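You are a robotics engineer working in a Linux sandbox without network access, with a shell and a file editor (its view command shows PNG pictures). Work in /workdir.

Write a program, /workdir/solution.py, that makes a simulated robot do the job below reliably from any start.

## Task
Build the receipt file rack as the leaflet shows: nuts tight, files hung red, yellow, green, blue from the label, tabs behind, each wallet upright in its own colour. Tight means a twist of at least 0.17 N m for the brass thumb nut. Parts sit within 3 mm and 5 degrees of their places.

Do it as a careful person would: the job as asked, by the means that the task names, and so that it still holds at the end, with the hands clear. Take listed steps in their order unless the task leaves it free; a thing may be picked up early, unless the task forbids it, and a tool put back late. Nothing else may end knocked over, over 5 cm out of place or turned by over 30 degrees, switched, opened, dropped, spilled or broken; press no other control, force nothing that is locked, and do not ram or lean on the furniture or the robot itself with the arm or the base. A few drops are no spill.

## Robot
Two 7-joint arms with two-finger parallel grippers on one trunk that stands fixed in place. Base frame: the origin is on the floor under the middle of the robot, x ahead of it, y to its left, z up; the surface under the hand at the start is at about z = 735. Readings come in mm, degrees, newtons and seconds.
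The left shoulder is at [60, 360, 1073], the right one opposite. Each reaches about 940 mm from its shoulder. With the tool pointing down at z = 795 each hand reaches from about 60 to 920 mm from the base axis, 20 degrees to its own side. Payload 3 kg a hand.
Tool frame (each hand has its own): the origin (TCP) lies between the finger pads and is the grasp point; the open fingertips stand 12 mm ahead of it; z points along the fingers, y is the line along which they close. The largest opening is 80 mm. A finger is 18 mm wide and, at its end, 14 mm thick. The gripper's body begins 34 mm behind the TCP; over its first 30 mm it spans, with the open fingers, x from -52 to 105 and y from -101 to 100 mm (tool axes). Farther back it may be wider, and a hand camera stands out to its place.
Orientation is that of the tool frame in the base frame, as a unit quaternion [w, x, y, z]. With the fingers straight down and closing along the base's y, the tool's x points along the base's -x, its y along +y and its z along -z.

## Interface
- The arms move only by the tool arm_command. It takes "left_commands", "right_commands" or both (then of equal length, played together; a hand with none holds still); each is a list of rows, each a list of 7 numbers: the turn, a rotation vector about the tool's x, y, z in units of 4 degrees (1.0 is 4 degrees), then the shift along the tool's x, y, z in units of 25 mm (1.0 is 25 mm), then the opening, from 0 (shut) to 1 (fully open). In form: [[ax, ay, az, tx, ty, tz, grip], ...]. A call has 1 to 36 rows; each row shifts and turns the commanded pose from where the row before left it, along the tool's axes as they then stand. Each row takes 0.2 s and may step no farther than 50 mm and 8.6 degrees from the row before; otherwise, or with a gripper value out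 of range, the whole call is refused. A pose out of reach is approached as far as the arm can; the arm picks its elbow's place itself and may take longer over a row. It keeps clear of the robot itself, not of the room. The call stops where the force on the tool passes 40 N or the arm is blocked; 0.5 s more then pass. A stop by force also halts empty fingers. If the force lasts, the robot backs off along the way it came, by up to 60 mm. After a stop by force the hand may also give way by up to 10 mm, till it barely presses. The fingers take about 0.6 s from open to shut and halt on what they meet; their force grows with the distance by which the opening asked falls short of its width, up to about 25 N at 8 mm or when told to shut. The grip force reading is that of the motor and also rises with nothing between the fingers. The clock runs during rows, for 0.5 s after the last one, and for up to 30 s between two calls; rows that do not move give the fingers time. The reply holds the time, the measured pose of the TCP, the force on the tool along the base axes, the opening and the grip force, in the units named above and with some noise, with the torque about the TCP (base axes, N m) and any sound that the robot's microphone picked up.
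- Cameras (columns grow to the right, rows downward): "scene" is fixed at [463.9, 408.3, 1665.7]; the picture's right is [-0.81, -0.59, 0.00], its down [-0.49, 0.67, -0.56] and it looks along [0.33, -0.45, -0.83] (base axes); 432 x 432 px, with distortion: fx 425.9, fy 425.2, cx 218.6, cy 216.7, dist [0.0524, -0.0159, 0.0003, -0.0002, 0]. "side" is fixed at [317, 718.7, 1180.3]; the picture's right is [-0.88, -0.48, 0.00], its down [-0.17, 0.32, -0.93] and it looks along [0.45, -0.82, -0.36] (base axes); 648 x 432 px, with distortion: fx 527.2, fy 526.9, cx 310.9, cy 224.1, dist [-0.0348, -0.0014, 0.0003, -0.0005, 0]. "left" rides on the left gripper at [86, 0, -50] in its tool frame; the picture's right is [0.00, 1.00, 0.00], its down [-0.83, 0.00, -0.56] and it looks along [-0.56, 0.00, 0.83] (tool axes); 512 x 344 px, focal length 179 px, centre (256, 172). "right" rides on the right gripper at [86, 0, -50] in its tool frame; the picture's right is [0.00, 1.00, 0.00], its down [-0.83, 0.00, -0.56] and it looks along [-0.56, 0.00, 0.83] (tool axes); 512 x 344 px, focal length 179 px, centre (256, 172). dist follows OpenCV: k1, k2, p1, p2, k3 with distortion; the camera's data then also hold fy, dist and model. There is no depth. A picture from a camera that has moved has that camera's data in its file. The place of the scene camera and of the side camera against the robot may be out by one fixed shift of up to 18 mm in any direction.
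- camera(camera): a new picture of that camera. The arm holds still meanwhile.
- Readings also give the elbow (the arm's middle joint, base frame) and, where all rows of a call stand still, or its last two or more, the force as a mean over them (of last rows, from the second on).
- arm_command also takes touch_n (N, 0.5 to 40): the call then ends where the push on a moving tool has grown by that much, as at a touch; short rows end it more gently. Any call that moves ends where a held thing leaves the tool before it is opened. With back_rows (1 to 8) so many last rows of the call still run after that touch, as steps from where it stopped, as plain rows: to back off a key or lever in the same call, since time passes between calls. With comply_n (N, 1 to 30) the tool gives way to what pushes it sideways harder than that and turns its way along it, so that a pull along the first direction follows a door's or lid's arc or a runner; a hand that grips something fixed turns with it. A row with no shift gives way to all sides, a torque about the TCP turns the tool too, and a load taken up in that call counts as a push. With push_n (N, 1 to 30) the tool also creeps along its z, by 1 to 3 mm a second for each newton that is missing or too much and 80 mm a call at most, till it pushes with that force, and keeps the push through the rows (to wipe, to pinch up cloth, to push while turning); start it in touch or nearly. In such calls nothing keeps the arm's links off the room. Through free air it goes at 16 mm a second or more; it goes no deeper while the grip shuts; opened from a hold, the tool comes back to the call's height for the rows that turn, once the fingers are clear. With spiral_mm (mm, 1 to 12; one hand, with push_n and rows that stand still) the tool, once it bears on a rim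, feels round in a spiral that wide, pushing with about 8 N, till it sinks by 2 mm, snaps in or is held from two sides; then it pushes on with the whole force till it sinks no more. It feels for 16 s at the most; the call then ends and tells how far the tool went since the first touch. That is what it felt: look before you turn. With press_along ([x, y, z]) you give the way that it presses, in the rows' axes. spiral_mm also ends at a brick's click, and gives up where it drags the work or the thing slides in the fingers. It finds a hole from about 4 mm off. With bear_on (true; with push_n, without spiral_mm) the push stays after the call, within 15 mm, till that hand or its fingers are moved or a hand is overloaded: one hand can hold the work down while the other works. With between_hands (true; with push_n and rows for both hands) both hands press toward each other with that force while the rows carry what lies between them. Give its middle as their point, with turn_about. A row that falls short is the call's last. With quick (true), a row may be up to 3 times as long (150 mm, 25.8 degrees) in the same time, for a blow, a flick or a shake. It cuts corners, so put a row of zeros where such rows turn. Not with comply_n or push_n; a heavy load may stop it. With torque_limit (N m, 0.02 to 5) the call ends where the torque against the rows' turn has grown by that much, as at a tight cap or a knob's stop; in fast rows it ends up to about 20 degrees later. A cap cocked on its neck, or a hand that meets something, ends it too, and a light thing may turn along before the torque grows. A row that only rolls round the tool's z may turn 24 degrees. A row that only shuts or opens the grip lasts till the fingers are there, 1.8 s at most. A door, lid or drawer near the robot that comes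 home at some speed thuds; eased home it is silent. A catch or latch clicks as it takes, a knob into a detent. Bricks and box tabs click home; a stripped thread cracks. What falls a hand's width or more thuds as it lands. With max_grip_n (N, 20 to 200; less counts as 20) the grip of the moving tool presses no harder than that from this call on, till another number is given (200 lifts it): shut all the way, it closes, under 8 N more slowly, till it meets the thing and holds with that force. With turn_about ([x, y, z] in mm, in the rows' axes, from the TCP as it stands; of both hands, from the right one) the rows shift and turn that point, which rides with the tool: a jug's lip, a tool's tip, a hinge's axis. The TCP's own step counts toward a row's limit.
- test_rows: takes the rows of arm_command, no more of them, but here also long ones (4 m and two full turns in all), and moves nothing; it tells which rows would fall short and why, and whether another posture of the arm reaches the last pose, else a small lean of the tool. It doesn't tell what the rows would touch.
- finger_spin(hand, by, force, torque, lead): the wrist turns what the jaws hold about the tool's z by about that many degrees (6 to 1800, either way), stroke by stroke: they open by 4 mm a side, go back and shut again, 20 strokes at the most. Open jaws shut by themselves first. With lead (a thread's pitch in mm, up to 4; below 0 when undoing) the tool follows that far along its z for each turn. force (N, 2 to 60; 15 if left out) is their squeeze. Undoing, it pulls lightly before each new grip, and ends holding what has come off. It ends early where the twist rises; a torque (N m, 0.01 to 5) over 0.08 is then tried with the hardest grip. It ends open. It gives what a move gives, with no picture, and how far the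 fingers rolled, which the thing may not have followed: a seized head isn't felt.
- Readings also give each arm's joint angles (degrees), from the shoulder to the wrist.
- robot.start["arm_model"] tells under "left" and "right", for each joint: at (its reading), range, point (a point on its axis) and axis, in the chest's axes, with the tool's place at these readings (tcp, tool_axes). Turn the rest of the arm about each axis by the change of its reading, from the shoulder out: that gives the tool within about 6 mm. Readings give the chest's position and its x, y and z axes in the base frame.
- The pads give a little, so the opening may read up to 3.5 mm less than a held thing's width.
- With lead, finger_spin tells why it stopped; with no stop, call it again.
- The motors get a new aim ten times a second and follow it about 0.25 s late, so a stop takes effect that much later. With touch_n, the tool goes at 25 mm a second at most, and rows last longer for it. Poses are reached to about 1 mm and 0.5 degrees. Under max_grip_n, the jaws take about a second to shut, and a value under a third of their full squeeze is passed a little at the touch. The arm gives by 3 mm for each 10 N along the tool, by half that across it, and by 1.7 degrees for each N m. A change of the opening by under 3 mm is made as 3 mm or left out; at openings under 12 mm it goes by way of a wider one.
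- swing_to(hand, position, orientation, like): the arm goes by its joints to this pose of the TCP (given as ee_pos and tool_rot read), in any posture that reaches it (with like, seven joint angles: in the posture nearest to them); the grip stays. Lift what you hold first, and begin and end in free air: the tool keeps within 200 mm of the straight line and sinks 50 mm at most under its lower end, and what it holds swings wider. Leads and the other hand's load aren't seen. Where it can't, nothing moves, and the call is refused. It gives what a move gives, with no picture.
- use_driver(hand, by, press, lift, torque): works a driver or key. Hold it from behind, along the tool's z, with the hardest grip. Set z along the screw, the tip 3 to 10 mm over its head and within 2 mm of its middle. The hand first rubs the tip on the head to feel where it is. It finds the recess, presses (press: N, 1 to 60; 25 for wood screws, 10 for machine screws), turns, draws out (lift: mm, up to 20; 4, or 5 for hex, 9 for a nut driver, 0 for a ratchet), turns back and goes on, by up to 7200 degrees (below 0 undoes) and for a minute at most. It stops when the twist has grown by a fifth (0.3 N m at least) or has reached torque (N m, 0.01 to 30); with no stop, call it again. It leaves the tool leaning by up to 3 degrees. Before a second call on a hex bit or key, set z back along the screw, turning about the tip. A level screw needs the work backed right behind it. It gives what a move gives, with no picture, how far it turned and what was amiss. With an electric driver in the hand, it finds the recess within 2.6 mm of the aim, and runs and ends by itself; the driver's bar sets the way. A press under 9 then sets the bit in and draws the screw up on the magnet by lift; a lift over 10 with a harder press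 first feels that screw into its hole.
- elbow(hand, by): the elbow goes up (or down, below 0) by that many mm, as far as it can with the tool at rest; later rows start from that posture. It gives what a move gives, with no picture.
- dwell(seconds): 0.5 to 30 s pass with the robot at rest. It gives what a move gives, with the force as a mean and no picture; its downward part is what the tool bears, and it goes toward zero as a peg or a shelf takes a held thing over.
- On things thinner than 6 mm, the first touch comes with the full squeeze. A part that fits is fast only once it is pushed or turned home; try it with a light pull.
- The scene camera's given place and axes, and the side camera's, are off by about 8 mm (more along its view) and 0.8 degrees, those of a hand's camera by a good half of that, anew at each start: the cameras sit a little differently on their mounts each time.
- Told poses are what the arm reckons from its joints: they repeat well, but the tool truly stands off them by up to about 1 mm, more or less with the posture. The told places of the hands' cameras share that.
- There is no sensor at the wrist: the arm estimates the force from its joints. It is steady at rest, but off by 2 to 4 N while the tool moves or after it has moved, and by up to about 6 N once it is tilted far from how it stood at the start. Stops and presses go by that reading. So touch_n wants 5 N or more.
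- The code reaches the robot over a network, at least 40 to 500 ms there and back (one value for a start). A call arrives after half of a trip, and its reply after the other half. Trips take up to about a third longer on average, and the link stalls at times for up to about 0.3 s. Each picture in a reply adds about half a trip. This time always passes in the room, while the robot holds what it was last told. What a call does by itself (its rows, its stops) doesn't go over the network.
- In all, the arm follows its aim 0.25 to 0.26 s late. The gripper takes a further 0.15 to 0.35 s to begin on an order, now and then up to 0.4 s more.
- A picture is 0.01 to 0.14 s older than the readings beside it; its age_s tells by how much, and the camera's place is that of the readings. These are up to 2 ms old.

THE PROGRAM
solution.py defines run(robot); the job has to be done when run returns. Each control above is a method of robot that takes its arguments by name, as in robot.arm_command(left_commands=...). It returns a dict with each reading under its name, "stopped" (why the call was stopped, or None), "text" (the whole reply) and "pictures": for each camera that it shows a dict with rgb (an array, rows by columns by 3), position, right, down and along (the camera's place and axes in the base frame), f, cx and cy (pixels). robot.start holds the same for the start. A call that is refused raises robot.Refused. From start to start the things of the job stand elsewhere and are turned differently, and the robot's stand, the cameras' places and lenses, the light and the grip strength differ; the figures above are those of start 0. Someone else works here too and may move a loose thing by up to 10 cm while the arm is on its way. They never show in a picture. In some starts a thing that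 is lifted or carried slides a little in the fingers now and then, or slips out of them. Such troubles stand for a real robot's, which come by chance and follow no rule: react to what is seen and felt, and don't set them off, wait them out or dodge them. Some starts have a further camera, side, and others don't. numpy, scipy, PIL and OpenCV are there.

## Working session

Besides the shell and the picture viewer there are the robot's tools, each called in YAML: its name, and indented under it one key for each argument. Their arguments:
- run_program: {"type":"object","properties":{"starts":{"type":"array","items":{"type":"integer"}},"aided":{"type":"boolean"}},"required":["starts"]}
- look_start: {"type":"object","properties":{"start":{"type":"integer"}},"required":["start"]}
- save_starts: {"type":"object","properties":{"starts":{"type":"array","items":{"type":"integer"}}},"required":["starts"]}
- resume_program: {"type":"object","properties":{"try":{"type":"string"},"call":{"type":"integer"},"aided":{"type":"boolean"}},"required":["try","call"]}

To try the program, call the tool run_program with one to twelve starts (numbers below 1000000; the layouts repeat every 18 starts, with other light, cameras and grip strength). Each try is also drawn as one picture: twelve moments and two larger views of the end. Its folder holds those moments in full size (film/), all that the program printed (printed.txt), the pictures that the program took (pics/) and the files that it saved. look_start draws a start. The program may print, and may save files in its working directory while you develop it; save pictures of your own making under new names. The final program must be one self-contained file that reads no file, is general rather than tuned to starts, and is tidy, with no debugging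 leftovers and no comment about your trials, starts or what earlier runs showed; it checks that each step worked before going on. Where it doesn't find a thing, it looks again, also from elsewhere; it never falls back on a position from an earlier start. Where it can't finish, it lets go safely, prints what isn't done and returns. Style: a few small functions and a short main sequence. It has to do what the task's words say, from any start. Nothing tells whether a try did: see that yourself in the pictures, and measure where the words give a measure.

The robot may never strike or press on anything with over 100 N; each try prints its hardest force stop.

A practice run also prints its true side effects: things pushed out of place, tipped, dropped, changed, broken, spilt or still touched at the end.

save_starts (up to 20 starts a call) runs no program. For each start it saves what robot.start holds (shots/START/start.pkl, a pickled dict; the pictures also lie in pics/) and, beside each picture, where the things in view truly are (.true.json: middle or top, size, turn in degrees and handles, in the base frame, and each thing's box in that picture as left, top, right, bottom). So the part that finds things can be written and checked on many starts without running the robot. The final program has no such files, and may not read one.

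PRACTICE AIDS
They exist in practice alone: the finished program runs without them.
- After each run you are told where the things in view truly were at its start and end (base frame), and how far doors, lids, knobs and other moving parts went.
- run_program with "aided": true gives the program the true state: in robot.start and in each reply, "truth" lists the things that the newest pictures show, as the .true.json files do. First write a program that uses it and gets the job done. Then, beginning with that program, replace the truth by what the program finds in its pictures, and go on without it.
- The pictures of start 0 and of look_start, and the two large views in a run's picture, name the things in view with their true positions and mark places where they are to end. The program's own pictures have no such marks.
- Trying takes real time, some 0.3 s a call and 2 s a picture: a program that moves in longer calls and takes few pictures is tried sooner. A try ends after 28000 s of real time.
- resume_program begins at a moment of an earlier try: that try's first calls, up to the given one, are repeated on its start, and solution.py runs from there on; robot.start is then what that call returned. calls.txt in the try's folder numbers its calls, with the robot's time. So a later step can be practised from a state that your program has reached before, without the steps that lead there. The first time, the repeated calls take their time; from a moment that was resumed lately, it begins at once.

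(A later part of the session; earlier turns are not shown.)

run_program:
  starts: [133,134,135,136,137,138,139,140,141,142,143,144]

```text
start 133: the program ran to its end; ended at 1617 s after 906 calls; force stops 0; side effects: none; picture: runs/072_start133/film.png
truly, at the start (base frame, mm): granite weight middle [617.0, -306.0, 759.0], turned -13.0 degrees; square post middle [720.0, -168.0, 826.0], turned -90.0 degrees; square post middle [775.0, -168.0, 826.0], turned -90.0 degrees; square post middle [830.0, -168.0, 826.0], turned -90.0 degrees; square post middle [885.0, -168.0, 826.0], turned -90.0 degrees; file rail middle [610.0, 14.0, 755.0], turned -90.0 degrees; file rail middle [657.0, 14.0, 755.0], turned -90.0 degrees; red receipt file middle [795.0, 287.0, 817.0], turned 0.0 degrees; red paper wallet middle [810.0, -283.0, 812.0], turned 0.0 degrees; yellow receipt file middle [795.0, 419.0, 817.0], turned 0.0 degrees; yellow paper wallet middle [810.0, -387.0, 812.0], turned 0.0 degrees; green receipt file middle [795.0, 221.0, 817.0], turned 0.0 degrees; green paper wallet middle [810.0, -231.0, 812.0], turned 0.0 degrees; blue receipt file middle [795.0, 353.0, 817.0], turned 0.0 degrees; blue paper wallet middle [810.0, -335.0, 812.0], turned 0.0 degrees; brass thumb nut middle [630.0, 379.0, 751.0], turned -90.0 degrees
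truly, at the end (base frame, mm): granite weight middle [802.0, 12.0, 765.0], turned 90.0 degrees; square post middle [854.0, 118.0, 832.0], turned -91.0 degrees; square post middle [691.0, 117.0, 832.0], turned -92.0 degrees; square post middle [691.0, -95.0, 832.0], turned -93.0 degrees; square post middle [854.0, -95.0, 832.0], turned -92.0 degrees; file rail middle [772.0, -94.0, 905.0], turned -179.0 degrees; file rail middle [772.0, 117.0, 905.0], turned 1.0 degrees; red receipt file middle [722.0, 11.0, 863.0], turned -90.0 degrees; red paper wallet middle [722.0, 12.0, 862.0], turned 90.0 degrees; yellow receipt file middle [756.0, 11.0, 863.0], turned -90.0 degrees; yellow paper wallet middle [755.0, 10.0, 862.0], turned 90.0 degrees; green receipt file middle [790.0, 11.0, 863.0], turned -90.0 degrees; green paper wallet middle [789.0, 12.0, 862.0], turned 90.0 degrees; blue receipt file middle [823.0, 10.0, 863.0], turned -90.0 degrees; blue paper wallet middle [823.0, 10.0, 862.0], turned 90.0 degrees; brass thumb nut middle [854.0, -95.0, 915.0], turned -54.0 degrees

start 134: the program ran to its end; ended at 2230 s after 1250 calls; force stops 0; side effects: none; picture: runs/072_start134/film.png
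truly, at the start (base frame, mm): granite weight middle [623.0, -286.0, 759.0], turned -12.0 degrees; square post middle [720.0, -118.0, 826.0], turned -90.0 degrees; square post middle [775.0, -118.0, 826.0], turned -90.0 degrees; square post middle [830.0, -118.0, 826.0], turned -90.0 degrees; square post middle [885.0, -118.0, 826.0], turned -90.0 degrees; file rail middle [610.0, 64.0, 755.0], turned -90.0 degrees; file rail middle [657.0, 64.0, 755.0], turned -90.0 degrees; red receipt file middle [795.0, 337.0, 817.0], turned 0.0 degrees; red paper wallet middle [810.0, -233.0, 812.0], turned 0.0 degrees; yellow receipt file middle [795.0, 469.0, 817.0], turned 0.0 degrees; yellow paper wallet middle [810.0, -337.0, 812.0], turned 0.0 degrees; green receipt file middle [795.0, 271.0, 817.0], turned 0.0 degrees; green paper wallet middle [810.0, -181.0, 812.0], turned 0.0 degrees; blue receipt file middle [795.0, 403.0, 817.0], turned 0.0 degrees; blue paper wallet middle [810.0, -285.0, 812.0], turned 0.0 degrees; brass thumb nut middle [630.0, 429.0, 751.0], turned -90.0 degrees
truly, at the end (base frame, mm): granite weight middle [803.0, 61.0, 765.0], turned 90.0 degrees; square post middle [855.0, 167.0, 832.0], turned -93.0 degrees; square post middle [691.0, 168.0, 832.0], turned -93.0 degrees; square post middle [690.0, -44.0, 832.0], turned -93.0 degrees; square post middle [854.0, -45.0, 832.0], turned -93.0 degrees; file rail middle [771.0, -45.0, 905.0], turned -180.0 degrees; file rail middle [773.0, 167.0, 905.0], turned 0.0 degrees; red receipt file middle [721.0, 62.0, 863.0], turned -91.0 degrees; red paper wallet middle [720.0, 62.0, 862.0], turned 89.0 degrees; yellow receipt file middle [757.0, 63.0, 863.0], turned -91.0 degrees; yellow paper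 wallet middle [756.0, 62.0, 862.0], turned 89.0 degrees; green receipt file middle [788.0, 63.0, 863.0], turned -90.0 degrees; green paper wallet middle [789.0, 62.0, 862.0], turned 90.0 degrees; blue receipt file middle [824.0, 61.0, 863.0], turned -91.0 degrees; blue paper wallet middle [824.0, 60.0, 862.0], turned 90.0 degrees; brass thumb nut middle [691.0, 168.0, 915.0], turned -80.0 degrees
the near left nut: the grip closed to 0.0 mm on a part of 22 mm
the far right nut: the fingers came down on the nut
the far right nut: the fingers came down on the nut
the green file: the green file slipped out of the fingers
the red file: the red file meets something on its way down
the red file: the red file meets something on its way down
the red file: the red file meets something on its way down
the red file: the red file meets something on its way down

start 135: the program ran to its end; ended at 1750 s after 902 calls; force stops 0; side effects: none; picture: runs/072_start135/film.png
truly, at the start (base frame, mm): granite weight middle [634.0, -324.0, 759.0], turned 3.0 degrees; square post middle [720.0, -168.0, 826.0], turned -90.0 degrees; square post middle [775.0, -168.0, 826.0], turned -90.0 degrees; square post middle [830.0, -168.0, 826.0], turned -90.0 degrees; square post middle [885.0, -168.0, 826.0], turned -90.0 degrees; file rail middle [610.0, 14.0, 755.0], turned -90.0 degrees; file rail middle [657.0, 14.0, 755.0], turned -90.0 degrees; red receipt file middle [795.0, 287.0, 817.0], turned 0.0 degrees; red paper wallet middle [810.0, -283.0, 812.0], turned 0.0 degrees; yellow receipt file middle [795.0, 419.0, 817.0], turned 0.0 degrees; yellow paper wallet middle [810.0, -387.0, 812.0], turned 0.0 degrees; green receipt file middle [795.0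, 221.0, 817.0], turned 0.0 degrees; green paper wallet middle [810.0, -231.0, 812.0], turned 0.0 degrees; blue receipt file middle [795.0, 353.0, 817.0], turned 0.0 degrees; blue paper wallet middle [810.0, -335.0, 812.0], turned 0.0 degrees; brass thumb nut middle [618.0, 398.0, 751.0], turned 65.0 degrees
truly, at the end (base frame, mm): granite weight middle [802.0, 13.0, 765.0], turned 90.0 degrees; square post middle [854.0, 118.0, 832.0], turned -92.0 degrees; square post middle [690.0, 118.0, 832.0], turned -92.0 degrees; square post middle [690.0, -94.0, 832.0], turned -93.0 degrees; square post middle [854.0, -94.0, 832.0], turned -92.0 degrees; file rail middle [771.0, -93.0, 905.0], turned -180.0 degrees; file rail middle [771.0, 118.0, 905.0], turned 1.0 degrees; red receipt file middle [720.0, 11.0, 863.0], turned -90.0 degrees; red paper wallet middle [720.0, 12.0, 862.0], turned 90.0 degrees; yellow receipt file middle [755.0, 13.0, 863.0], turned -90.0 degrees; yellow paper wallet middle [755.0, 12.0, 862.0], turned 90.0 degrees; green receipt file middle [789.0, 12.0, 863.0], turned -90.0 degrees; green paper wallet middle [789.0, 11.0, 862.0], turned 90.0 degrees; blue receipt file middle [823.0, 11.0, 863.0], turned -90.0 degrees; blue paper wallet middle [823.0, 12.0, 862.0], turned 90.0 degrees; brass thumb nut middle [690.0, -94.0, 915.0], turned 113.0 degrees

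start 136: the program ran to its end; ended at 1485 s after 886 calls; force stops 0; side effects: none; picture: runs/072_start136/film.png
truly, at the start (base frame, mm): granite weight middle [644.0, -322.0, 759.0], turned 55.0 degrees; square post middle [720.0, -168.0, 826.0], turned -90.0 degrees; square post middle [775.0, -168.0, 826.0], turned -90.0 degrees; square post middle [830.0, -168.0, 826.0], turned -90.0 degrees; square post middle [885.0, -168.0, 826.0], turned -90.0 degrees; file rail middle [610.0, 14.0, 755.0], turned -90.0 degrees; file rail middle [657.0, 14.0, 755.0], turned -90.0 degrees; red receipt file middle [795.0, 287.0, 817.0], turned 0.0 degrees; red paper wallet middle [810.0, -283.0, 812.0], turned 0.0 degrees; yellow receipt file middle [795.0, 419.0, 817.0], turned 0.0 degrees; yellow paper wallet middle [810.0, -387.0, 812.0], turned 0.0 degrees; green receipt file middle [795.0, 221.0, 817.0], turned 0.0 degrees; green paper wallet middle [810.0, -231.0, 812.0], turned 0.0 degrees; blue receipt file middle [795.0, 353.0, 817.0], turned 0.0 degrees; blue paper wallet middle [810.0, -335.0, 812.0], turned 0.0 degrees; brass thumb nut middle [630.0, 379.0, 751.0], turned -90.0 degrees
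truly, at the end (base frame, mm): granite weight middle [802.0, 12.0, 765.0], turned 90.0 degrees; square post middle [855.0, 118.0, 832.0], turned -92.0 degrees; square post middle [690.0, 119.0, 832.0], turned -93.0 degrees; square post middle [690.0, -93.0, 832.0], turned -93.0 degrees; square post middle [854.0, -94.0, 832.0], turned -93.0 degrees; file rail middle [772.0, -93.0, 905.0], turned -179.0 degrees; file rail middle [772.0, 118.0, 905.0], turned 0.0 degrees; red receipt file middle [721.0, 13.0, 863.0], turned -91.0 degrees; red paper wallet middle [721.0, 14.0, 862.0], turned 90.0 degrees; yellow receipt file middle [755.0, 12.0, 863.0], turned -90.0 degrees; yellow paper wallet middle [755.0, 12.0, 862.0], turned 90.0 degrees; green receipt file middle [789.0, 11.0, 863.0], turned -90.0 degrees; green paper wallet middle [789.0, 12.0, 862.0], turned 89.0 degrees; blue receipt file middle [823.0, 11.0, 863.0], turned -90.0 degrees; blue paper wallet middle [824.0, 12.0, 862.0], turned 89.0 degrees; brass thumb nut middle [853.0, -94.0, 915.0], turned -58.0 degrees

start 137: the program ran to its end; ended at 2200 s after 1094 calls; force stops 0; side effects: none; picture: runs/072_start137/film.png
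truly, at the start (base frame, mm): granite weight middle [638.0, -258.0, 759.0], turned -114.0 degrees; square post middle [720.0, -168.0, 826.0], turned -90.0 degrees; square post middle [775.0, -168.0, 826.0], turned -90.0 degrees; square post middle [830.0, -168.0, 826.0], turned -90.0 degrees; square post middle [885.0, -168.0, 826.0], turned -90.0 degrees; file rail middle [610.0, 14.0, 755.0], turned -90.0 degrees; file rail middle [657.0, 14.0, 755.0], turned -90.0 degrees; red receipt file middle [795.0, 287.0, 817.0], turned 0.0 degrees; red paper wallet middle [810.0, -283.0, 812.0], turned 0.0 degrees; yellow receipt file middle [795.0, 419.0, 817.0], turned 0.0 degrees; yellow paper wallet middle [810.0, -387.0, 812.0], turned 0.0 degrees; green receipt file middle [795.0, 221.0, 817.0], turned 0.0 degrees; green paper wallet middle [810.0, -231.0, 812.0], turned 0.0 degrees; blue receipt file middle [795.0, 353.0, 817.0], turned 0.0 degrees; blue paper wallet middle [810.0, -335.0, 812.0], turned 0.0 degrees; brass thumb nut middle [630.0, 379.0, 751.0], turned -90.0 degrees
truly, at the end (base frame, mm): granite weight middle [802.0, 12.0, 765.0], turned -90.0 degrees; square post middle [855.0, 117.0, 832.0], turned -91.0 degrees; square post middle [691.0, 118.0, 832.0], turned -93.0 degrees; square post middle [690.0, -94.0, 832.0], turned -93.0 degrees; square post middle [854.0, -95.0, 832.0], turned -92.0 degrees; file rail middle [771.0, -95.0, 905.0], turned -179.0 degrees; file rail middle [772.0, 117.0, 905.0], turned 1.0 degrees; red receipt file middle [722.0, 11.0, 863.0], turned -90.0 degrees; red paper wallet middle [722.0, 11.0, 862.0], turned 89.0 degrees; yellow receipt file middle [757.0, 11.0, 863.0], turned -91.0 degrees; yellow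 paper wallet middle [757.0, 12.0, 862.0], turned 89.0 degrees; green receipt file middle [790.0, 10.0, 863.0], turned -91.0 degrees; green paper wallet middle [791.0, 10.0, 862.0], turned 89.0 degrees; blue receipt file middle [824.0, 10.0, 863.0], turned -90.0 degrees; blue paper wallet middle [824.0, 11.0, 862.0], turned 89.0 degrees; brass thumb nut middle [854.0, -95.0, 915.0], turned -49.0 degrees
the weight: the weight slipped out of the fingers
the near left nut: the nut is not in sight
the far right nut: the nut slipped out of the fingers
the red file: the red file slipped out of the fingers

start 138: the program ran to its end; ended at 2115 s after 1076 calls; force stops 0; side effects: none; picture: runs/072_start138/film.png
truly, at the start (base frame, mm): granite weight middle [640.0, -326.0, 759.0], turned -90.0 degrees; square post middle [720.0, -218.0, 826.0], turned -90.0 degrees; square post middle [775.0, -218.0, 826.0], turned -90.0 degrees; square post middle [830.0, -218.0, 826.0], turned -90.0 degrees; square post middle [885.0, -218.0, 826.0], turned -90.0 degrees; file rail middle [610.0, -36.0, 755.0], turned -90.0 degrees; file rail middle [657.0, -36.0, 755.0], turned -90.0 degrees; red receipt file middle [795.0, 237.0, 817.0], turned 0.0 degrees; red paper wallet middle [810.0, -333.0, 812.0], turned 0.0 degrees; yellow receipt file middle [795.0, 369.0, 817.0], turned 0.0 degrees; yellow paper wallet middle [810.0, -437.0, 812.0], turned 0.0 degrees; green receipt file middle [795.0, 171.0, 817.0], turned 0.0 degrees; green paper wallet middle [810.0, -281.0, 812.0], turned 0.0 degrees; blue receipt file middle [795.0, 303.0, 817.0], turned 0.0 degrees; blue paper wallet middle [810.0, -385.0, 812.0], turned 0.0 degrees; brass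 thumb nut middle [630.0, 329.0, 751.0], turned -90.0 degrees
truly, at the end (base frame, mm): granite weight middle [802.0, -36.0, 765.0], turned 90.0 degrees; square post middle [854.0, 70.0, 832.0], turned -93.0 degrees; square post middle [690.0, 70.0, 832.0], turned -93.0 degrees; square post middle [691.0, -142.0, 832.0], turned -93.0 degrees; square post middle [854.0, -142.0, 832.0], turned -92.0 degrees; file rail middle [771.0, -142.0, 905.0], turned -179.0 degrees; file rail middle [772.0, 70.0, 905.0], turned 1.0 degrees; red receipt file middle [721.0, -36.0, 863.0], turned -90.0 degrees; red paper wallet middle [720.0, -36.0, 862.0], turned 90.0 degrees; yellow receipt file middle [756.0, -35.0, 863.0], turned -90.0 degrees; yellow paper wallet middle [756.0, -36.0, 862.0], turned 90.0 degrees; green receipt file middle [789.0, -36.0, 863.0], turned -90.0 degrees; green paper wallet middle [789.0, -37.0, 862.0], turned 90.0 degrees; blue receipt file middle [824.0, -37.0, 863.0], turned -90.0 degrees; blue paper wallet middle [823.0, -37.0, 862.0], turned 90.0 degrees; brass thumb nut middle [854.0, -142.0, 915.0], turned -136.0 degrees
the far right nut: the fingers came down on the nut
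the yellow file: the yellow file slipped out of the fingers
the green wallet: the green wallet slipped out of the fingers

start 139: the program ran to its end; ended at 1774 s after 953 calls; force stops 0; side effects: none; picture: runs/072_start139/film.png
truly, at the start (base frame, mm): granite weight middle [615.0, -300.0, 759.0], turned -134.0 degrees; square post middle [720.0, -218.0, 826.0], turned -90.0 degrees; square post middle [775.0, -218.0, 826.0], turned -90.0 degrees; square post middle [830.0, -218.0, 826.0], turned -90.0 degrees; square post middle [885.0, -218.0, 826.0], turned -90.0 degrees; file rail middle [610.0, -36.0, 755.0], turned -90.0 degrees; file rail middle [657.0, -36.0, 755.0], turned -90.0 degrees; red receipt file middle [795.0, 237.0, 817.0], turned 0.0 degrees; red paper wallet middle [810.0, -333.0, 812.0], turned 0.0 degrees; yellow receipt file middle [795.0, 369.0, 817.0], turned 0.0 degrees; yellow paper wallet middle [810.0, -437.0, 812.0], turned 0.0 degrees; green receipt file middle [795.0, 171.0, 817.0], turned 0.0 degrees; green paper wallet middle [810.0, -281.0, 812.0], turned 0.0 degrees; blue receipt file middle [795.0, 303.0, 817.0], turned 0.0 degrees; blue paper wallet middle [810.0, -385.0, 812.0], turned 0.0 degrees; brass thumb nut middle [630.0, 329.0, 751.0], turned -90.0 degrees
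truly, at the end (base frame, mm): granite weight middle [802.0, -37.0, 765.0], turned -91.0 degrees; square post middle [855.0, 68.0, 832.0], turned -93.0 degrees; square post middle [691.0, 70.0, 832.0], turned -93.0 degrees; square post middle [690.0, -143.0, 832.0], turned -93.0 degrees; square post middle [854.0, -144.0, 832.0], turned -92.0 degrees; file rail middle [771.0, -143.0, 905.0], turned -180.0 degrees; file rail middle [773.0, 69.0, 905.0], turned 0.0 degrees; red receipt file middle [722.0, -36.0, 863.0], turned -91.0 degrees; red paper wallet middle [721.0, -36.0, 862.0], turned 90.0 degrees; yellow receipt file middle [756.0, -38.0, 863.0], turned -90.0 degrees; yellow paper wallet middle [755.0, -37.0, 862.0], turned 90.0 degrees; green receipt file middle [790.0, -37.0, 863.0], turned -90.0 degrees; green paper wallet middle [790.0, -37.0, 862.0], turned 89.0 degrees; blue receipt file middle [823.0, -37.0, 863.0], turned -91.0 degrees; blue paper wallet middle [825.0, -37.0, 862.0], turned 89.0 degrees; brass thumb nut middle [690.0, -143.0, 915.0], turned -47.0 degrees

start 140: the program ran to its end; ended at 2169 s after 1020 calls; force stops 0; side effects: none; picture: runs/072_start140/film.png
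truly, at the start (base frame, mm): granite weight middle [673.0, -292.0, 759.0], turned 99.0 degrees; square post middle [720.0, -168.0, 826.0], turned -90.0 degrees; square post middle [775.0, -168.0, 826.0], turned -90.0 degrees; square post middle [830.0, -168.0, 826.0], turned -90.0 degrees; square post middle [885.0, -168.0, 826.0], turned -90.0 degrees; file rail middle [610.0, 14.0, 755.0], turned -90.0 degrees; file rail middle [657.0, 14.0, 755.0], turned -90.0 degrees; red receipt file middle [795.0, 287.0, 817.0], turned 0.0 degrees; red paper wallet middle [810.0, -283.0, 812.0], turned 0.0 degrees; yellow receipt file middle [795.0, 419.0, 817.0], turned 0.0 degrees; yellow paper wallet middle [810.0, -387.0, 812.0], turned 0.0 degrees; green receipt file middle [795.0, 221.0, 817.0], turned 0.0 degrees; green paper wallet middle [810.0, -231.0, 812.0], turned 0.0 degrees; blue receipt file middle [795.0, 353.0, 817.0], turned 0.0 degrees; blue paper wallet middle [810.0, -335.0, 812.0], turned 0.0 degrees; brass thumb nut middle [630.0, 379.0, 751.0], turned -90.0 degrees
truly, at the end (base frame, mm): granite weight middle [802.0, 12.0, 765.0], turned -90.0 degrees; square post middle [855.0, 118.0, 832.0], turned -92.0 degrees; square post middle [691.0, 118.0, 832.0], turned -93.0 degrees; square post middle [691.0, -94.0, 832.0], turned -93.0 degrees; square post middle [855.0, -94.0, 832.0], turned -92.0 degrees; file rail middle [772.0, -94.0, 905.0], turned -179.0 degrees; file rail middle [773.0, 118.0, 905.0], turned 1.0 degrees; red receipt file middle [722.0, 11.0, 863.0], turned -90.0 degrees; red paper wallet middle [721.0, 11.0, 862.0], turned 90.0 degrees; yellow receipt file middle [756.0, 12.0, 863.0], turned -90.0 degrees; yellow paper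 wallet middle [755.0, 12.0, 862.0], turned 90.0 degrees; green receipt file middle [790.0, 13.0, 863.0], turned -90.0 degrees; green paper wallet middle [790.0, 12.0, 862.0], turned 90.0 degrees; blue receipt file middle [824.0, 10.0, 863.0], turned -90.0 degrees; blue paper wallet middle [824.0, 11.0, 862.0], turned 90.0 degrees; brass thumb nut middle [855.0, 118.0, 915.0], turned -85.0 degrees
the left rail: the rail slipped out of the fingers
the red wallet: the red wallet slipped out of the fingers

start 141: the program ran to its end; ended at 1705 s after 968 calls; force stops 0; side effects: none; picture: runs/072_start141/film.png
truly, at the start (base frame, mm): granite weight middle [627.0, -383.0, 759.0], turned -169.0 degrees; square post middle [720.0, -168.0, 826.0], turned -90.0 degrees; square post middle [775.0, -168.0, 826.0], turned -90.0 degrees; square post middle [830.0, -168.0, 826.0], turned -90.0 degrees; square post middle [885.0, -168.0, 826.0], turned -90.0 degrees; file rail middle [610.0, 14.0, 755.0], turned -90.0 degrees; file rail middle [657.0, 14.0, 755.0], turned -90.0 degrees; red receipt file middle [795.0, 287.0, 817.0], turned 0.0 degrees; red paper wallet middle [810.0, -283.0, 812.0], turned 0.0 degrees; yellow receipt file middle [795.0, 419.0, 817.0], turned 0.0 degrees; yellow paper wallet middle [810.0, -387.0, 812.0], turned 0.0 degrees; green receipt file middle [795.0, 221.0, 817.0], turned 0.0 degrees; green paper wallet middle [810.0, -231.0, 812.0], turned 0.0 degrees; blue receipt file middle [795.0, 353.0, 817.0], turned 0.0 degrees; blue paper wallet middle [810.0, -335.0, 812.0], turned 0.0 degrees; brass thumb nut middle [630.0, 397.0, 751.0], turned -14.0 degrees
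truly, at the end (base frame, mm): granite weight middle [802.0, 11.0, 765.0], turned -91.0 degrees; square post middle [857.0, 115.0, 832.0], turned -93.0 degrees; square post middle [693.0, 118.0, 832.0], turned -93.0 degrees; square post middle [689.0, -94.0, 832.0], turned -94.0 degrees; square post middle [853.0, -97.0, 832.0], turned -93.0 degrees; file rail middle [770.0, -95.0, 905.0], turned 180.0 degrees; file rail middle [774.0, 117.0, 905.0], turned 0.0 degrees; red receipt file middle [722.0, 11.0, 863.0], turned -91.0 degrees; red paper wallet middle [722.0, 11.0, 862.0], turned 88.0 degrees; yellow receipt file middle [756.0, 11.0, 863.0], turned -91.0 degrees; yellow paper wallet middle [756.0, 12.0, 862.0], turned 89.0 degrees; green receipt file middle [790.0, 10.0, 863.0], turned -91.0 degrees; green paper wallet middle [790.0, 9.0, 862.0], turned 89.0 degrees; blue receipt file middle [824.0, 10.0, 863.0], turned -91.0 degrees; blue paper wallet middle [824.0, 10.0, 862.0], turned 89.0 degrees; brass thumb nut middle [853.0, -97.0, 915.0], turned 27.0 degrees
the near left nut: the grip closed to 0.0 mm on a part of 22 mm

start 142: the program ran to its end; ended at 2575 s after 1562 calls; force stops 0; side effects: none; picture: runs/072_start142/film.png
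truly, at the start (base frame, mm): granite weight middle [613.0, -387.0, 759.0], turned -24.0 degrees; square post middle [720.0, -218.0, 826.0], turned -90.0 degrees; square post middle [775.0, -218.0, 826.0], turned -90.0 degrees; square post middle [830.0, -218.0, 826.0], turned -90.0 degrees; square post middle [885.0, -218.0, 826.0], turned -90.0 degrees; file rail middle [610.0, -36.0, 755.0], turned -90.0 degrees; file rail middle [657.0, -36.0, 755.0], turned -90.0 degrees; red receipt file middle [795.0, 237.0, 817.0], turned 0.0 degrees; red paper wallet middle [810.0, -333.0, 812.0], turned 0.0 degrees; yellow receipt file middle [795.0, 369.0, 817.0], turned 0.0 degrees; yellow paper wallet middle [810.0, -437.0, 812.0], turned 0.0 degrees; green receipt file middle [795.0, 171.0, 817.0], turned 0.0 degrees; green paper wallet middle [810.0, -281.0, 812.0], turned 0.0 degrees; blue receipt file middle [795.0, 303.0, 817.0], turned 0.0 degrees; blue paper wallet middle [810.0, -385.0, 812.0], turned 0.0 degrees; brass thumb nut middle [630.0, 329.0, 751.0], turned -90.0 degrees
truly, at the end (base frame, mm): granite weight middle [803.0, -38.0, 765.0], turned 90.0 degrees; square post middle [855.0, 68.0, 832.0], turned -91.0 degrees; square post middle [690.0, 68.0, 832.0], turned -93.0 degrees; square post middle [690.0, -144.0, 832.0], turned -93.0 degrees; square post middle [854.0, -145.0, 832.0], turned -91.0 degrees; file rail middle [771.0, -145.0, 905.0], turned -179.0 degrees; file rail middle [772.0, 68.0, 905.0], turned 0.0 degrees; red receipt file middle [582.0, 227.0, 759.0], turned -77.0 degrees; red paper wallet middle [810.0, -333.0, 812.0], turned 0.0 degrees; yellow receipt file middle [755.0, -41.0, 863.0], turned -90.0 degrees; yellow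 paper wallet middle [755.0, -40.0, 862.0], turned 90.0 degrees; green receipt file middle [789.0, -39.0, 863.0], turned -90.0 degrees; green paper wallet middle [789.0, -41.0, 862.0], turned 90.0 degrees; blue receipt file middle [823.0, -39.0, 863.0], turned -90.0 degrees; blue paper wallet middle [823.0, -40.0, 862.0], turned 90.0 degrees; brass thumb nut middle [690.0, 68.0, 915.0], turned -94.0 degrees
the red file: the red file cannot be made out in the fingers
the red file: the red file slipped out of the fingers
the red file: the grip closed to 0.0 mm on a part of 2 mm
the red file: the grip closed to 0.0 mm on a part of 2 mm
the red file: the red file cannot be put to rights
the red file: the red file cannot be put to rights
the red file: the red file cannot be put to rights
the red file: the red file is nowhere in sight
the red file: the red file cannot be put to rights
NOT DONE the red file

start 143: the program ran to its end; ended at 2014 s after 1084 calls; force stops 0; side effects: none; picture: runs/072_start143/film.png
truly, at the start (base frame, mm): granite weight middle [626.0, -394.0, 759.0], turned 60.0 degrees; square post middle [720.0, -218.0, 826.0], turned -90.0 degrees; square post middle [775.0, -218.0, 826.0], turned -90.0 degrees; square post middle [830.0, -218.0, 826.0], turned -90.0 degrees; square post middle [885.0, -218.0, 826.0], turned -90.0 degrees; file rail middle [610.0, -36.0, 755.0], turned -90.0 degrees; file rail middle [657.0, -36.0, 755.0], turned -90.0 degrees; red receipt file middle [795.0, 237.0, 817.0], turned 0.0 degrees; red paper wallet middle [810.0, -333.0, 812.0], turned 0.0 degrees; yellow receipt file middle [795.0, 369.0, 817.0], turned 0.0 degrees; yellow paper wallet middle [810.0, -437.0, 812.0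], turned 0.0 degrees; green receipt file middle [795.0, 171.0, 817.0], turned 0.0 degrees; green paper wallet middle [810.0, -281.0, 812.0], turned 0.0 degrees; blue receipt file middle [795.0, 303.0, 817.0], turned 0.0 degrees; blue paper wallet middle [810.0, -385.0, 812.0], turned 0.0 degrees; brass thumb nut middle [610.0, 324.0, 751.0], turned -97.0 degrees
truly, at the end (base frame, mm): granite weight middle [802.0, -37.0, 765.0], turned 89.0 degrees; square post middle [856.0, 69.0, 832.0], turned -93.0 degrees; square post middle [692.0, 71.0, 832.0], turned -93.0 degrees; square post middle [690.0, -141.0, 832.0], turned -93.0 degrees; square post middle [853.0, -143.0, 832.0], turned -93.0 degrees; file rail middle [771.0, -142.0, 905.0], turned 180.0 degrees; file rail middle [773.0, 70.0, 905.0], turned 0.0 degrees; red receipt file middle [721.0, -36.0, 863.0], turned -91.0 degrees; red paper wallet middle [722.0, -36.0, 862.0], turned 89.0 degrees; yellow receipt file middle [756.0, -37.0, 863.0], turned -91.0 degrees; yellow paper wallet middle [757.0, -36.0, 862.0], turned 89.0 degrees; green receipt file middle [790.0, -36.0, 863.0], turned -91.0 degrees; green paper wallet middle [790.0, -36.0, 862.0], turned 89.0 degrees; blue receipt file middle [824.0, -37.0, 863.0], turned -91.0 degrees; blue paper wallet middle [824.0, -38.0, 862.0], turned 89.0 degrees; brass thumb nut middle [692.0, 71.0, 915.0], turned -98.0 degrees
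the yellow wallet: the yellow wallet slipped out of the fingers
the yellow wallet: no place is free to look from

start 144: the program ran to its end; ended at 1868 s after 925 calls; force stops 0; side effects: none; picture: runs/072_start144/film.png
truly, at the start (base frame, mm): granite weight middle [614.0, -413.0, 759.0], turned -114.0 degrees; square post middle [720.0, -268.0, 826.0], turned -90.0 degrees; square post middle [775.0, -268.0, 826.0], turned -90.0 degrees; square post middle [830.0, -268.0, 826.0], turned -90.0 degrees; square post middle [885.0, -268.0, 826.0], turned -90.0 degrees; file rail middle [610.0, -86.0, 755.0], turned -90.0 degrees; file rail middle [657.0, -86.0, 755.0], turned -90.0 degrees; red receipt file middle [795.0, 187.0, 817.0], turned 0.0 degrees; red paper wallet middle [810.0, -383.0, 812.0], turned 0.0 degrees; yellow receipt file middle [795.0, 319.0, 817.0], turned 0.0 degrees; yellow paper wallet middle [810.0, -487.0, 812.0], turned 0.0 degrees; green receipt file middle [795.0, 121.0, 817.0], turned 0.0 degrees; green paper wallet middle [810.0, -331.0, 812.0], turned 0.0 degrees; blue receipt file middle [795.0, 253.0, 817.0], turned 0.0 degrees; blue paper wallet middle [810.0, -435.0, 812.0], turned 0.0 degrees; brass thumb nut middle [630.0, 279.0, 751.0], turned -90.0 degrees
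truly, at the end (base frame, mm): granite weight middle [801.0, -87.0, 765.0], turned -90.0 degrees; square post middle [854.0, 19.0, 832.0], turned -93.0 degrees; square post middle [690.0, 20.0, 832.0], turned -93.0 degrees; square post middle [689.0, -192.0, 832.0], turned -93.0 degrees; square post middle [854.0, -193.0, 832.0], turned -92.0 degrees; file rail middle [771.0, -193.0, 905.0], turned -179.0 degrees; file rail middle [773.0, 19.0, 905.0], turned 1.0 degrees; red receipt file middle [720.0, -86.0, 863.0], turned -90.0 degrees; red paper wallet middle [721.0, -86.0, 862.0], turned 90.0 degrees; yellow receipt file middle [755.0, -87.0, 863.0], turned -90.0 degrees; yellow paper wallet middle [755.0, -86.0, 862.0], turned 90.0 degrees; green receipt file middle [789.0, -87.0, 863.0], turned -90.0 degrees; green paper wallet middle [789.0, -87.0, 862.0], turned 90.0 degrees; blue receipt file middle [822.0, -87.0, 863.0], turned -90.0 degrees; blue paper wallet middle [824.0, -87.0, 862.0], turned 90.0 degrees; brass thumb nut middle [854.0, -193.0, 915.0], turned -58.0 degrees
```

```bash
cd /workdir; grep -n "checkpoint 17" -A200 runs/072_start142/log.txt | sed 's/  */ /g' | cut -c1-200 | head -90
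```

```text
227:[750] == checkpoint 17 call 750 t 1347.5
228-[753] base 753 [772.74 -39.48 765.96 -0.13] 0.97
229-[757] locate red file 757 [795.81 236.73 869. 0.22] 0.93 0.86
230-[761] l 9 touch_n=5 at [780.8 223.3 859.97] err [-0.07 0.6 -1.07] [0.2 0.1 0. ] f [ 0.3 -0.1 -1.3] t [-0.03 -0.07 0.15] w 13.4 
231-[767] sight red file 767 [ 0.9 -0.11 -4.88 -0.04 6.16 0.85] 0.27
232-[767] the red file: the red file cannot be made out in the fingers
233-[767] where sight:682 <- lower:1292 <- set_file:1363 <- attempt:1837
234-[767] REPORT left [ 707. -24. 1075. -90. 10. -0.] 1.8
235-[767] REPORT right [ 480. -350. 1040. 0. 0. -0.] False
236-[768] TRUTH []
237-[769] test 3 every row is in reach
238-[771] l 27 touch_n=5 at [597.6 243.1 879.97] err [ 0.63 0.87 27.01] [ 0.2 0.2 -0.3] f [ 0.9 0. -0.3] t [0. 0.12 0.11] w 1.0 row 16 (left hand): TOUCH; the commanded pose now lies on th
239-[772] l 14 touch_n=5 at [597.8 243.1 880.07] err [ 0.84 0.83 27.11] [ 0.2 0.2 -0.3] f [ 0.6 1.4 -0.5] t [-0.1 0.15 0.1 ] w 1.0 row 3 (left hand): TOUCH; the commanded pose now lies on the
240-[777] swing left [ 0. 0.1 -0.03] 0.23 [0.7, -20.0, 0.5, 144.7, 0.5, 55.2, 1.0]
241-[787] match red file [781, 784, 787] [616.41 231.14 804.75 -70.16 0.08 0.66] 0.97 0.97 0.84
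242-[787] flips [-1441.24 -538.09 449.01 -612.35]
243-[787] hunted red file [615.7 230.98 867.25 -70.16 0.08 0.66] 0.66
244-[790] base 790 [772.77 -39.53 765.95 -0.33] 0.85
245-[793] file yellow file 793 [-54.77 -3.1 148.99 -89.58 0. 0.09] 0.86 0.66 1.89
246-[795] l 12 touch_n=8 at [724.4 -36. 912.67] err [-0.38 0.13 -1.28] [ 0.3 -0.2 -0.1] f [ 0.1 0.3 -0.3] t [-0.04 -0.07 0.09] w 80.0 
247-[799] file yellow file 799 [-19.01 -1.88 149.01 -89.92 0. 0.14] 0.95 0.75 0.89
248-[802] l 4 touch_n=8 at [725.9 -37.6 914.37] err [-0.86 -0.24 0.39] [ 0.1 -0.1 0.3] f [ 2.9 -0.7 -1. ] t [0.12 0.21 0.07] w 80.0 
249-[806] file yellow file 806 [-17.57 -1.73 149.01 -89.69 0. 0.22] 0.95 0.77 1.56
250-[810] locate red file 810 [617.01 231.28 869. -70.24] 0.95 0.73
251-[814] l 9 touch_n=5 at [599.4 241.2 860.77] err [ 0.69 0.52 -0.19] [0. 0.2 0.2] f [0.6 0.7 0.6] t [-0.18 -0.02 0.09] w 13.1 
252-[817] LOST red file [ 616.56 232.27 1042.6 -70.13 0.13 -0.04] 0.0 after 2.8 [ -0.4 0.5 172.9]
253-[817] l 9 at [ 598.3 241.6 1034.57] err [ -0.38 0.88 -49.39] [-0.1 -0. 0.1] f [-0.4 0.7 -2.5] t [-0.14 -0.03 0.05] w 0.0 row 7 (left hand): the held thing left the tool; the command
254-[817] the red file: the red file slipped out of the fingers
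255-[817] where send:169 <- _logged:1934 <- glide:182 <- take_file:1279 <- set_file:1361 <- attempt:1837
256-[817] REPORT left [ 598. 242. 1035. -70. 10. -0.] False
257-[817] REPORT right [ 480. -350. 1040. 0. 0. -0.] False
258-[818] TRUTH []
259-[821] swing left [-0.2 0.2 0.07] 0.28 [-1.3, -20.2, 2.6, 144.9, 1.0, 55.0, 0.7]
260-[831] match red file [825, 828, 831] [627.8 341.25 758.69 111.43 -0.16 -89.68] 1.0 1.0 0.88
261-[831] flips [-615.51 -647.63 -604.6 -505.01]
262-[831] hunted red file [569.62 318.42 759.04 -68.57 0.16 89.68] 89.68
263-[833] swing left [-0.2 0. -0.23] 0.32 [0.6, -20.1, 0.7, 145.0, 0.5, 54.9, 1.0]
264-[834] test 14 every row is in reach
265-[834] transfer left [537.28 365.45 772.96 -53.57 0.07 89.65] [609.36 289.98 882. -69.96 -15. 0. ] [-55.56 14. 13. ] 897.96
266-[837] l 12 touch_n=5.0 at [537.2 365.8 772.87] err [-0.1 0.37 -0.06] [-0. -0.1 -0. ] f [ 3.5 -0.6 2.5] t [0.29 0.23 0.25] w 13.6 
267-[838] the red file: the grip closed to 0.0 mm on a part of 2 mm
268-[838] where shut:238 <- pinch:1630 <- transfer:1661 <- recover:1790 <- attempt:1836
269-[838] REPORT left [538. 366. 773. -54. 0. 90.] False
270-[838] REPORT right [ 480. -350. 1040. 0. 0. -0.] False
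271-[839] TRUTH []
272-[842] swing left [-0.3 -0.1 0.37] 0.28 [1.5, -20.0, 0.0, 144.6, -0.3, 55.4, 1.5]
273-[852] match red file [846, 849, 852] [629.31 341.47 758.45 -69.23 -0.17 89.83] 0.99 0.99 0.95
274-[852] flips [-754.35 -589.35 -489.92 -550.17]
275-[852] hunted red file [570.87 319.3 758.64 -69.23 -0.17 89.83] 89.83
276-[854] swing left [ 0. -0.4 -0.13] 0.16 [0.2, -20.0, 1.1, 144.8, 0.5, 55.1, 1.1]
277-[855] test 14 every row is in reach
278-[855] transfer left [539.06 366.62 772.85 -54.23 -0.21 89.88] [609.36 289.98 882. -69.96 -15. 0. ] [-55.56 14. 13. ] 897.85
279-[857] l 12 touch_n=5.0 at [538.6 367.1 773.07] err [-0.44 0.44 0.25] [0.1 0. 0.1] f [ 2.9 -1.1 1.6] t [0.33 0. 0.29] w 14.2 
280-[858] the red file: the grip closed to 0.0 mm on a part of 2 mm
281-[858] where shut:238 <- pinch:1630 <- transfer:1661 <- recover:1790 <- attempt:1836
282-[858] REPORT left [539. 367. 773. -54. -0. 90.] False
283-[858] REPORT right [ 480. -350. 1040. 0. 0. -0.] False
284-[859] TRUTH []
285-[862] swing left [0.3 0.5 0.57] 0.34 [2.5, -19.9, -1.3, 144.5, -0.3, 55.5, 1.3]
286-[872] match red file [866, 869, 872] [629.8 341.48 758.8 -69.71 -0.02 90.13] 1.0 1.0 0.97
287-[872] flips [-826.88 -574.87 -519.92 -588.25]
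288-[872] hunted red file [571.18 319.8 758.65 -69.71 -0.02 90.13] 90.13
289-[874] swing left [-0.1 0.4 0.27] 0.32 [2.4, -20.1, -1.0, 144.8, -0.5, 55.0, 1.9]
290-[875] test 7 every row is in reach
291-[875] slide left [651.58 349.53 786.35 0. -0. 0. ] [ -41.15 -153.58 0. ]
292-[878] l 21 touch_n=5 at [651.7 349.2 786.47] err [ 0.13 -0.29 12.11] [ 0.2 0.1 -0.2] f [ 0.6 -0.3 0.6] t [0.14 0.07 0.15] w 0.0 row 17 (left hand): TOUCH; the commanded pose now lies on th
293-[879] l 4 push_n=7 at [651.9 349.3 786.17] err [ 0.31 -0.22 -0.3 ] [ 0.2 -0. -0.2] f [-0.8 0.1 6.7] t [0.11 0.24 0.15] w 0.0 
294-[881] l 43 push_n=7 at [610.3 196.2 786.07] err [-0.09 0.28 -0.12] [ 0.2 -0. -0.1] f [1. 2.6 6.6] t [-0.12 0.12 0.14] w 0.0 
295-[891] match red file [885, 888, 891] [595.4 201.4 758.8 -69.97 0.02 89.97] 1.0 0.98 0.99
296-[891] flips [-556.52 -666.81 -444.67 -718.09]
297-[891] hunted red file [654.12 222.81 758.77 -69.97 0.02 -90.03] 90.03
298-[893] swing left [ 0.6 0.4 -0.13] 0.16 [0.7, -19.9, 0.6, 144.7, 0.1, 55.2, 1.1]
299-[894] test 6 every row is in reach
300-[894] slide left [617.25 209.37 786.29 0. -0. 0. ] [-14.49 3.88 0. ]
301-[896] l 21 touch_n=5 at [616.7 209.1 786.17] err [-0.54 -0.28 11.86] [ 0.1 -0.1 -0.1] f [0.8 0.3 1.3] t [0.03 0.28 0.15] w 0.0 row 17 (left hand): TOUCH; the commanded pose now lies on th
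302-[897] l 4 push_n=7 at [616.8 209.1 785.97] err [-0.45 -0.27 -0.2 ] [ 0.1 -0.1 -0.1] f [-1. 0.6 5.9] t [0.01 0.31 0.15] w 0.0 
303-[898] l 7 push_n=7 at [604.5 211.8 785.87] err [ 1.75 -1.47 -0.1 ] [-0. -0.3 -0.1] f [ 3.3 -1.2 7.2] t [0.18 0.17 0.11] w 0.0 
304-[909] match red file [903, 906, 909] [580.49 203.49 758.1 -68.22 4.51 -79.34] 1.0 0.97 0.96
305-[909] flips [-1113.24 -498.1 -491.26 -565.31]
306-[909] hunted red file [637.19 227.12 769.62 -68.22 4.51 -79.34] 79.38
307-[911] swing left [0.5 0.7 0.07] 0.11 [0.5, -19.9, 0.7, 144.7, 0.3, 55.2, 1.1]
308-[912] test 6 every row is in reach
309-[912] slide left [598.58 212.33 789.58 0. -0. 0. ] [ 0. 15. 0.]
310-[914] l 20 touch_n=5 at [598.6 211.4 786.17] err [ 0.06 -0.93 8.6 ] [-0. 0.1 0.2] f [2.8 0.3 1.6] t [0.04 0.36 0.11] w 0.0 row 18 (left hand): TOUCH; the commanded pose now lies on th
311-[915] l 4 push_n=7 at [598.4 211.5 785.87] err [-0.17 -0.83 -0.3 ] [0. 0. 0.2] f [0.9 1.3 6.9] t [0.01 0.39 0.1 ] w 0.0 
312-[916] l 7 push_n=7 at [598.4 225.8 785.87] err [-0.17 -1.53 0. ] [ 0. -0.1 0.1] f [ 0. -2.8 8.9] t [0.17 0.11 0.04] w 0.0 
313-[927] match red file [921, 924, 927] [574.73 214.95 756.91 -68.39 4.29 -79.71] 1.0 0.99 0.96
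314-[927] flips [-1112.36 -493.6 -436.27 -541.11]
315-[927] hunted red file [631.59 238.38 768.04 -68.39 4.29 -79.71] 79.74
316-[929] swing left [-0.2 -0.1 0.07] 0.34 [2.6, -20.0, -1.2, 144.7, -0.5, 55.3, 2.0]
```

View /workdir/runs/072_start142/film.png

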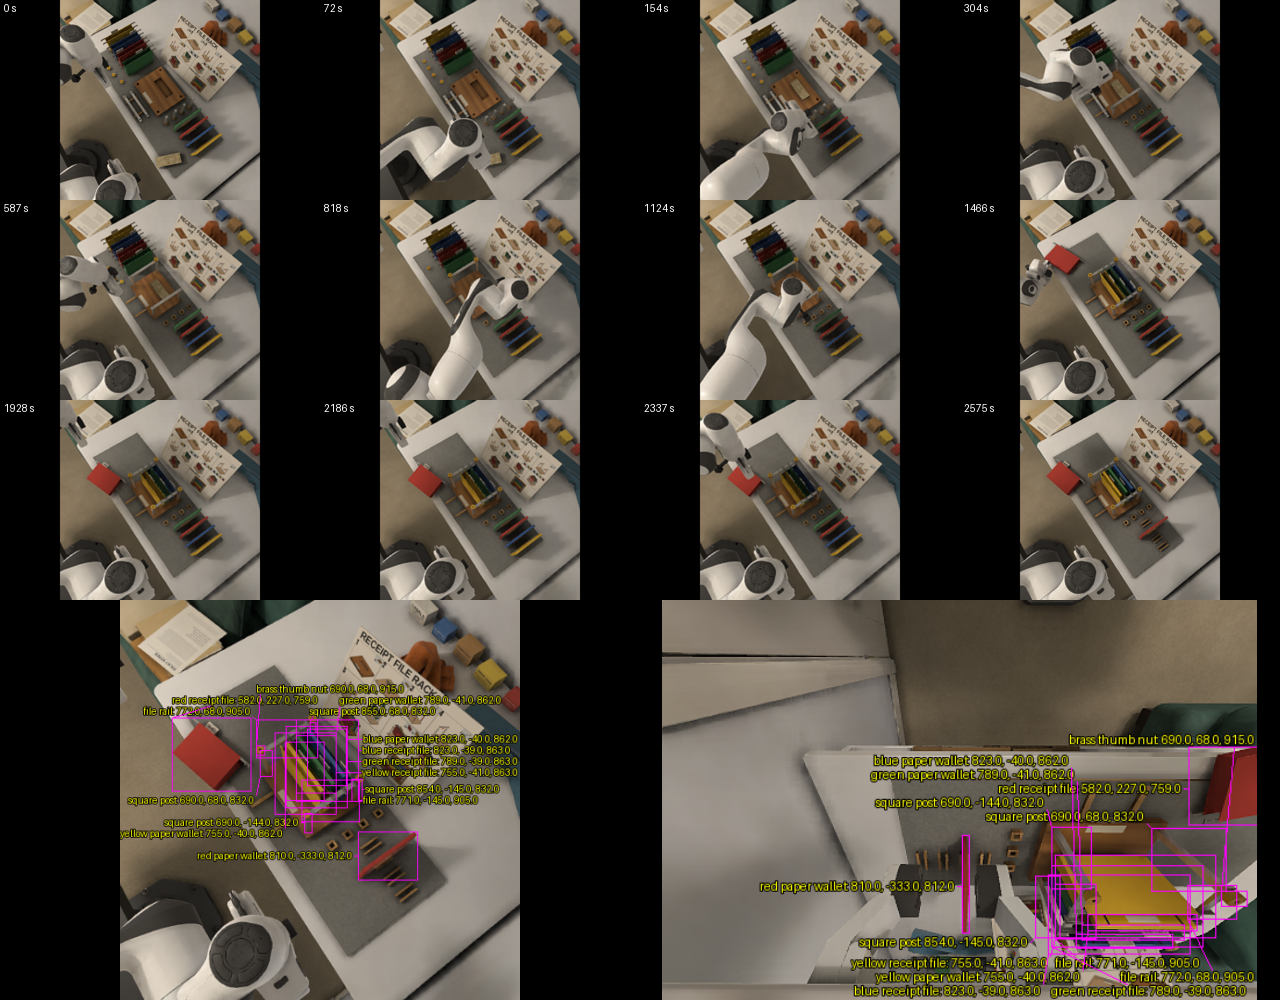

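```bash
cd /workdir; cat dev/pics.py; cat dev/env.py; python3 dev/pics.py 072_start142 767 825 828 831
```

```text
import sys
exec(open('/workdir/dev/env.py').read())
run=sorted(glob.glob('/workdir/runs/'+sys.argv[1]+'*'))[-1]
ims=[]
for n in sys.argv[2:]:
    im=draw(load_view(f'{run}/v{n}.pkl'),s=1,gain=1.4); cv2.putText(im,n,(4,16),0,.5,(0,255,255)); ims.append(im)
sheet(ims,cols=2 if len(ims) in(2,4) else 3,scale=1 if len(ims)>4 else 1.3 if len(ims)>1 else 2)
import glob as _g
for _f in sorted(_g.glob('/workdir/src/*.py'))+['/workdir/dev/dv.py']:
    exec(compile(open(_f).read(),_f,'exec'))
```

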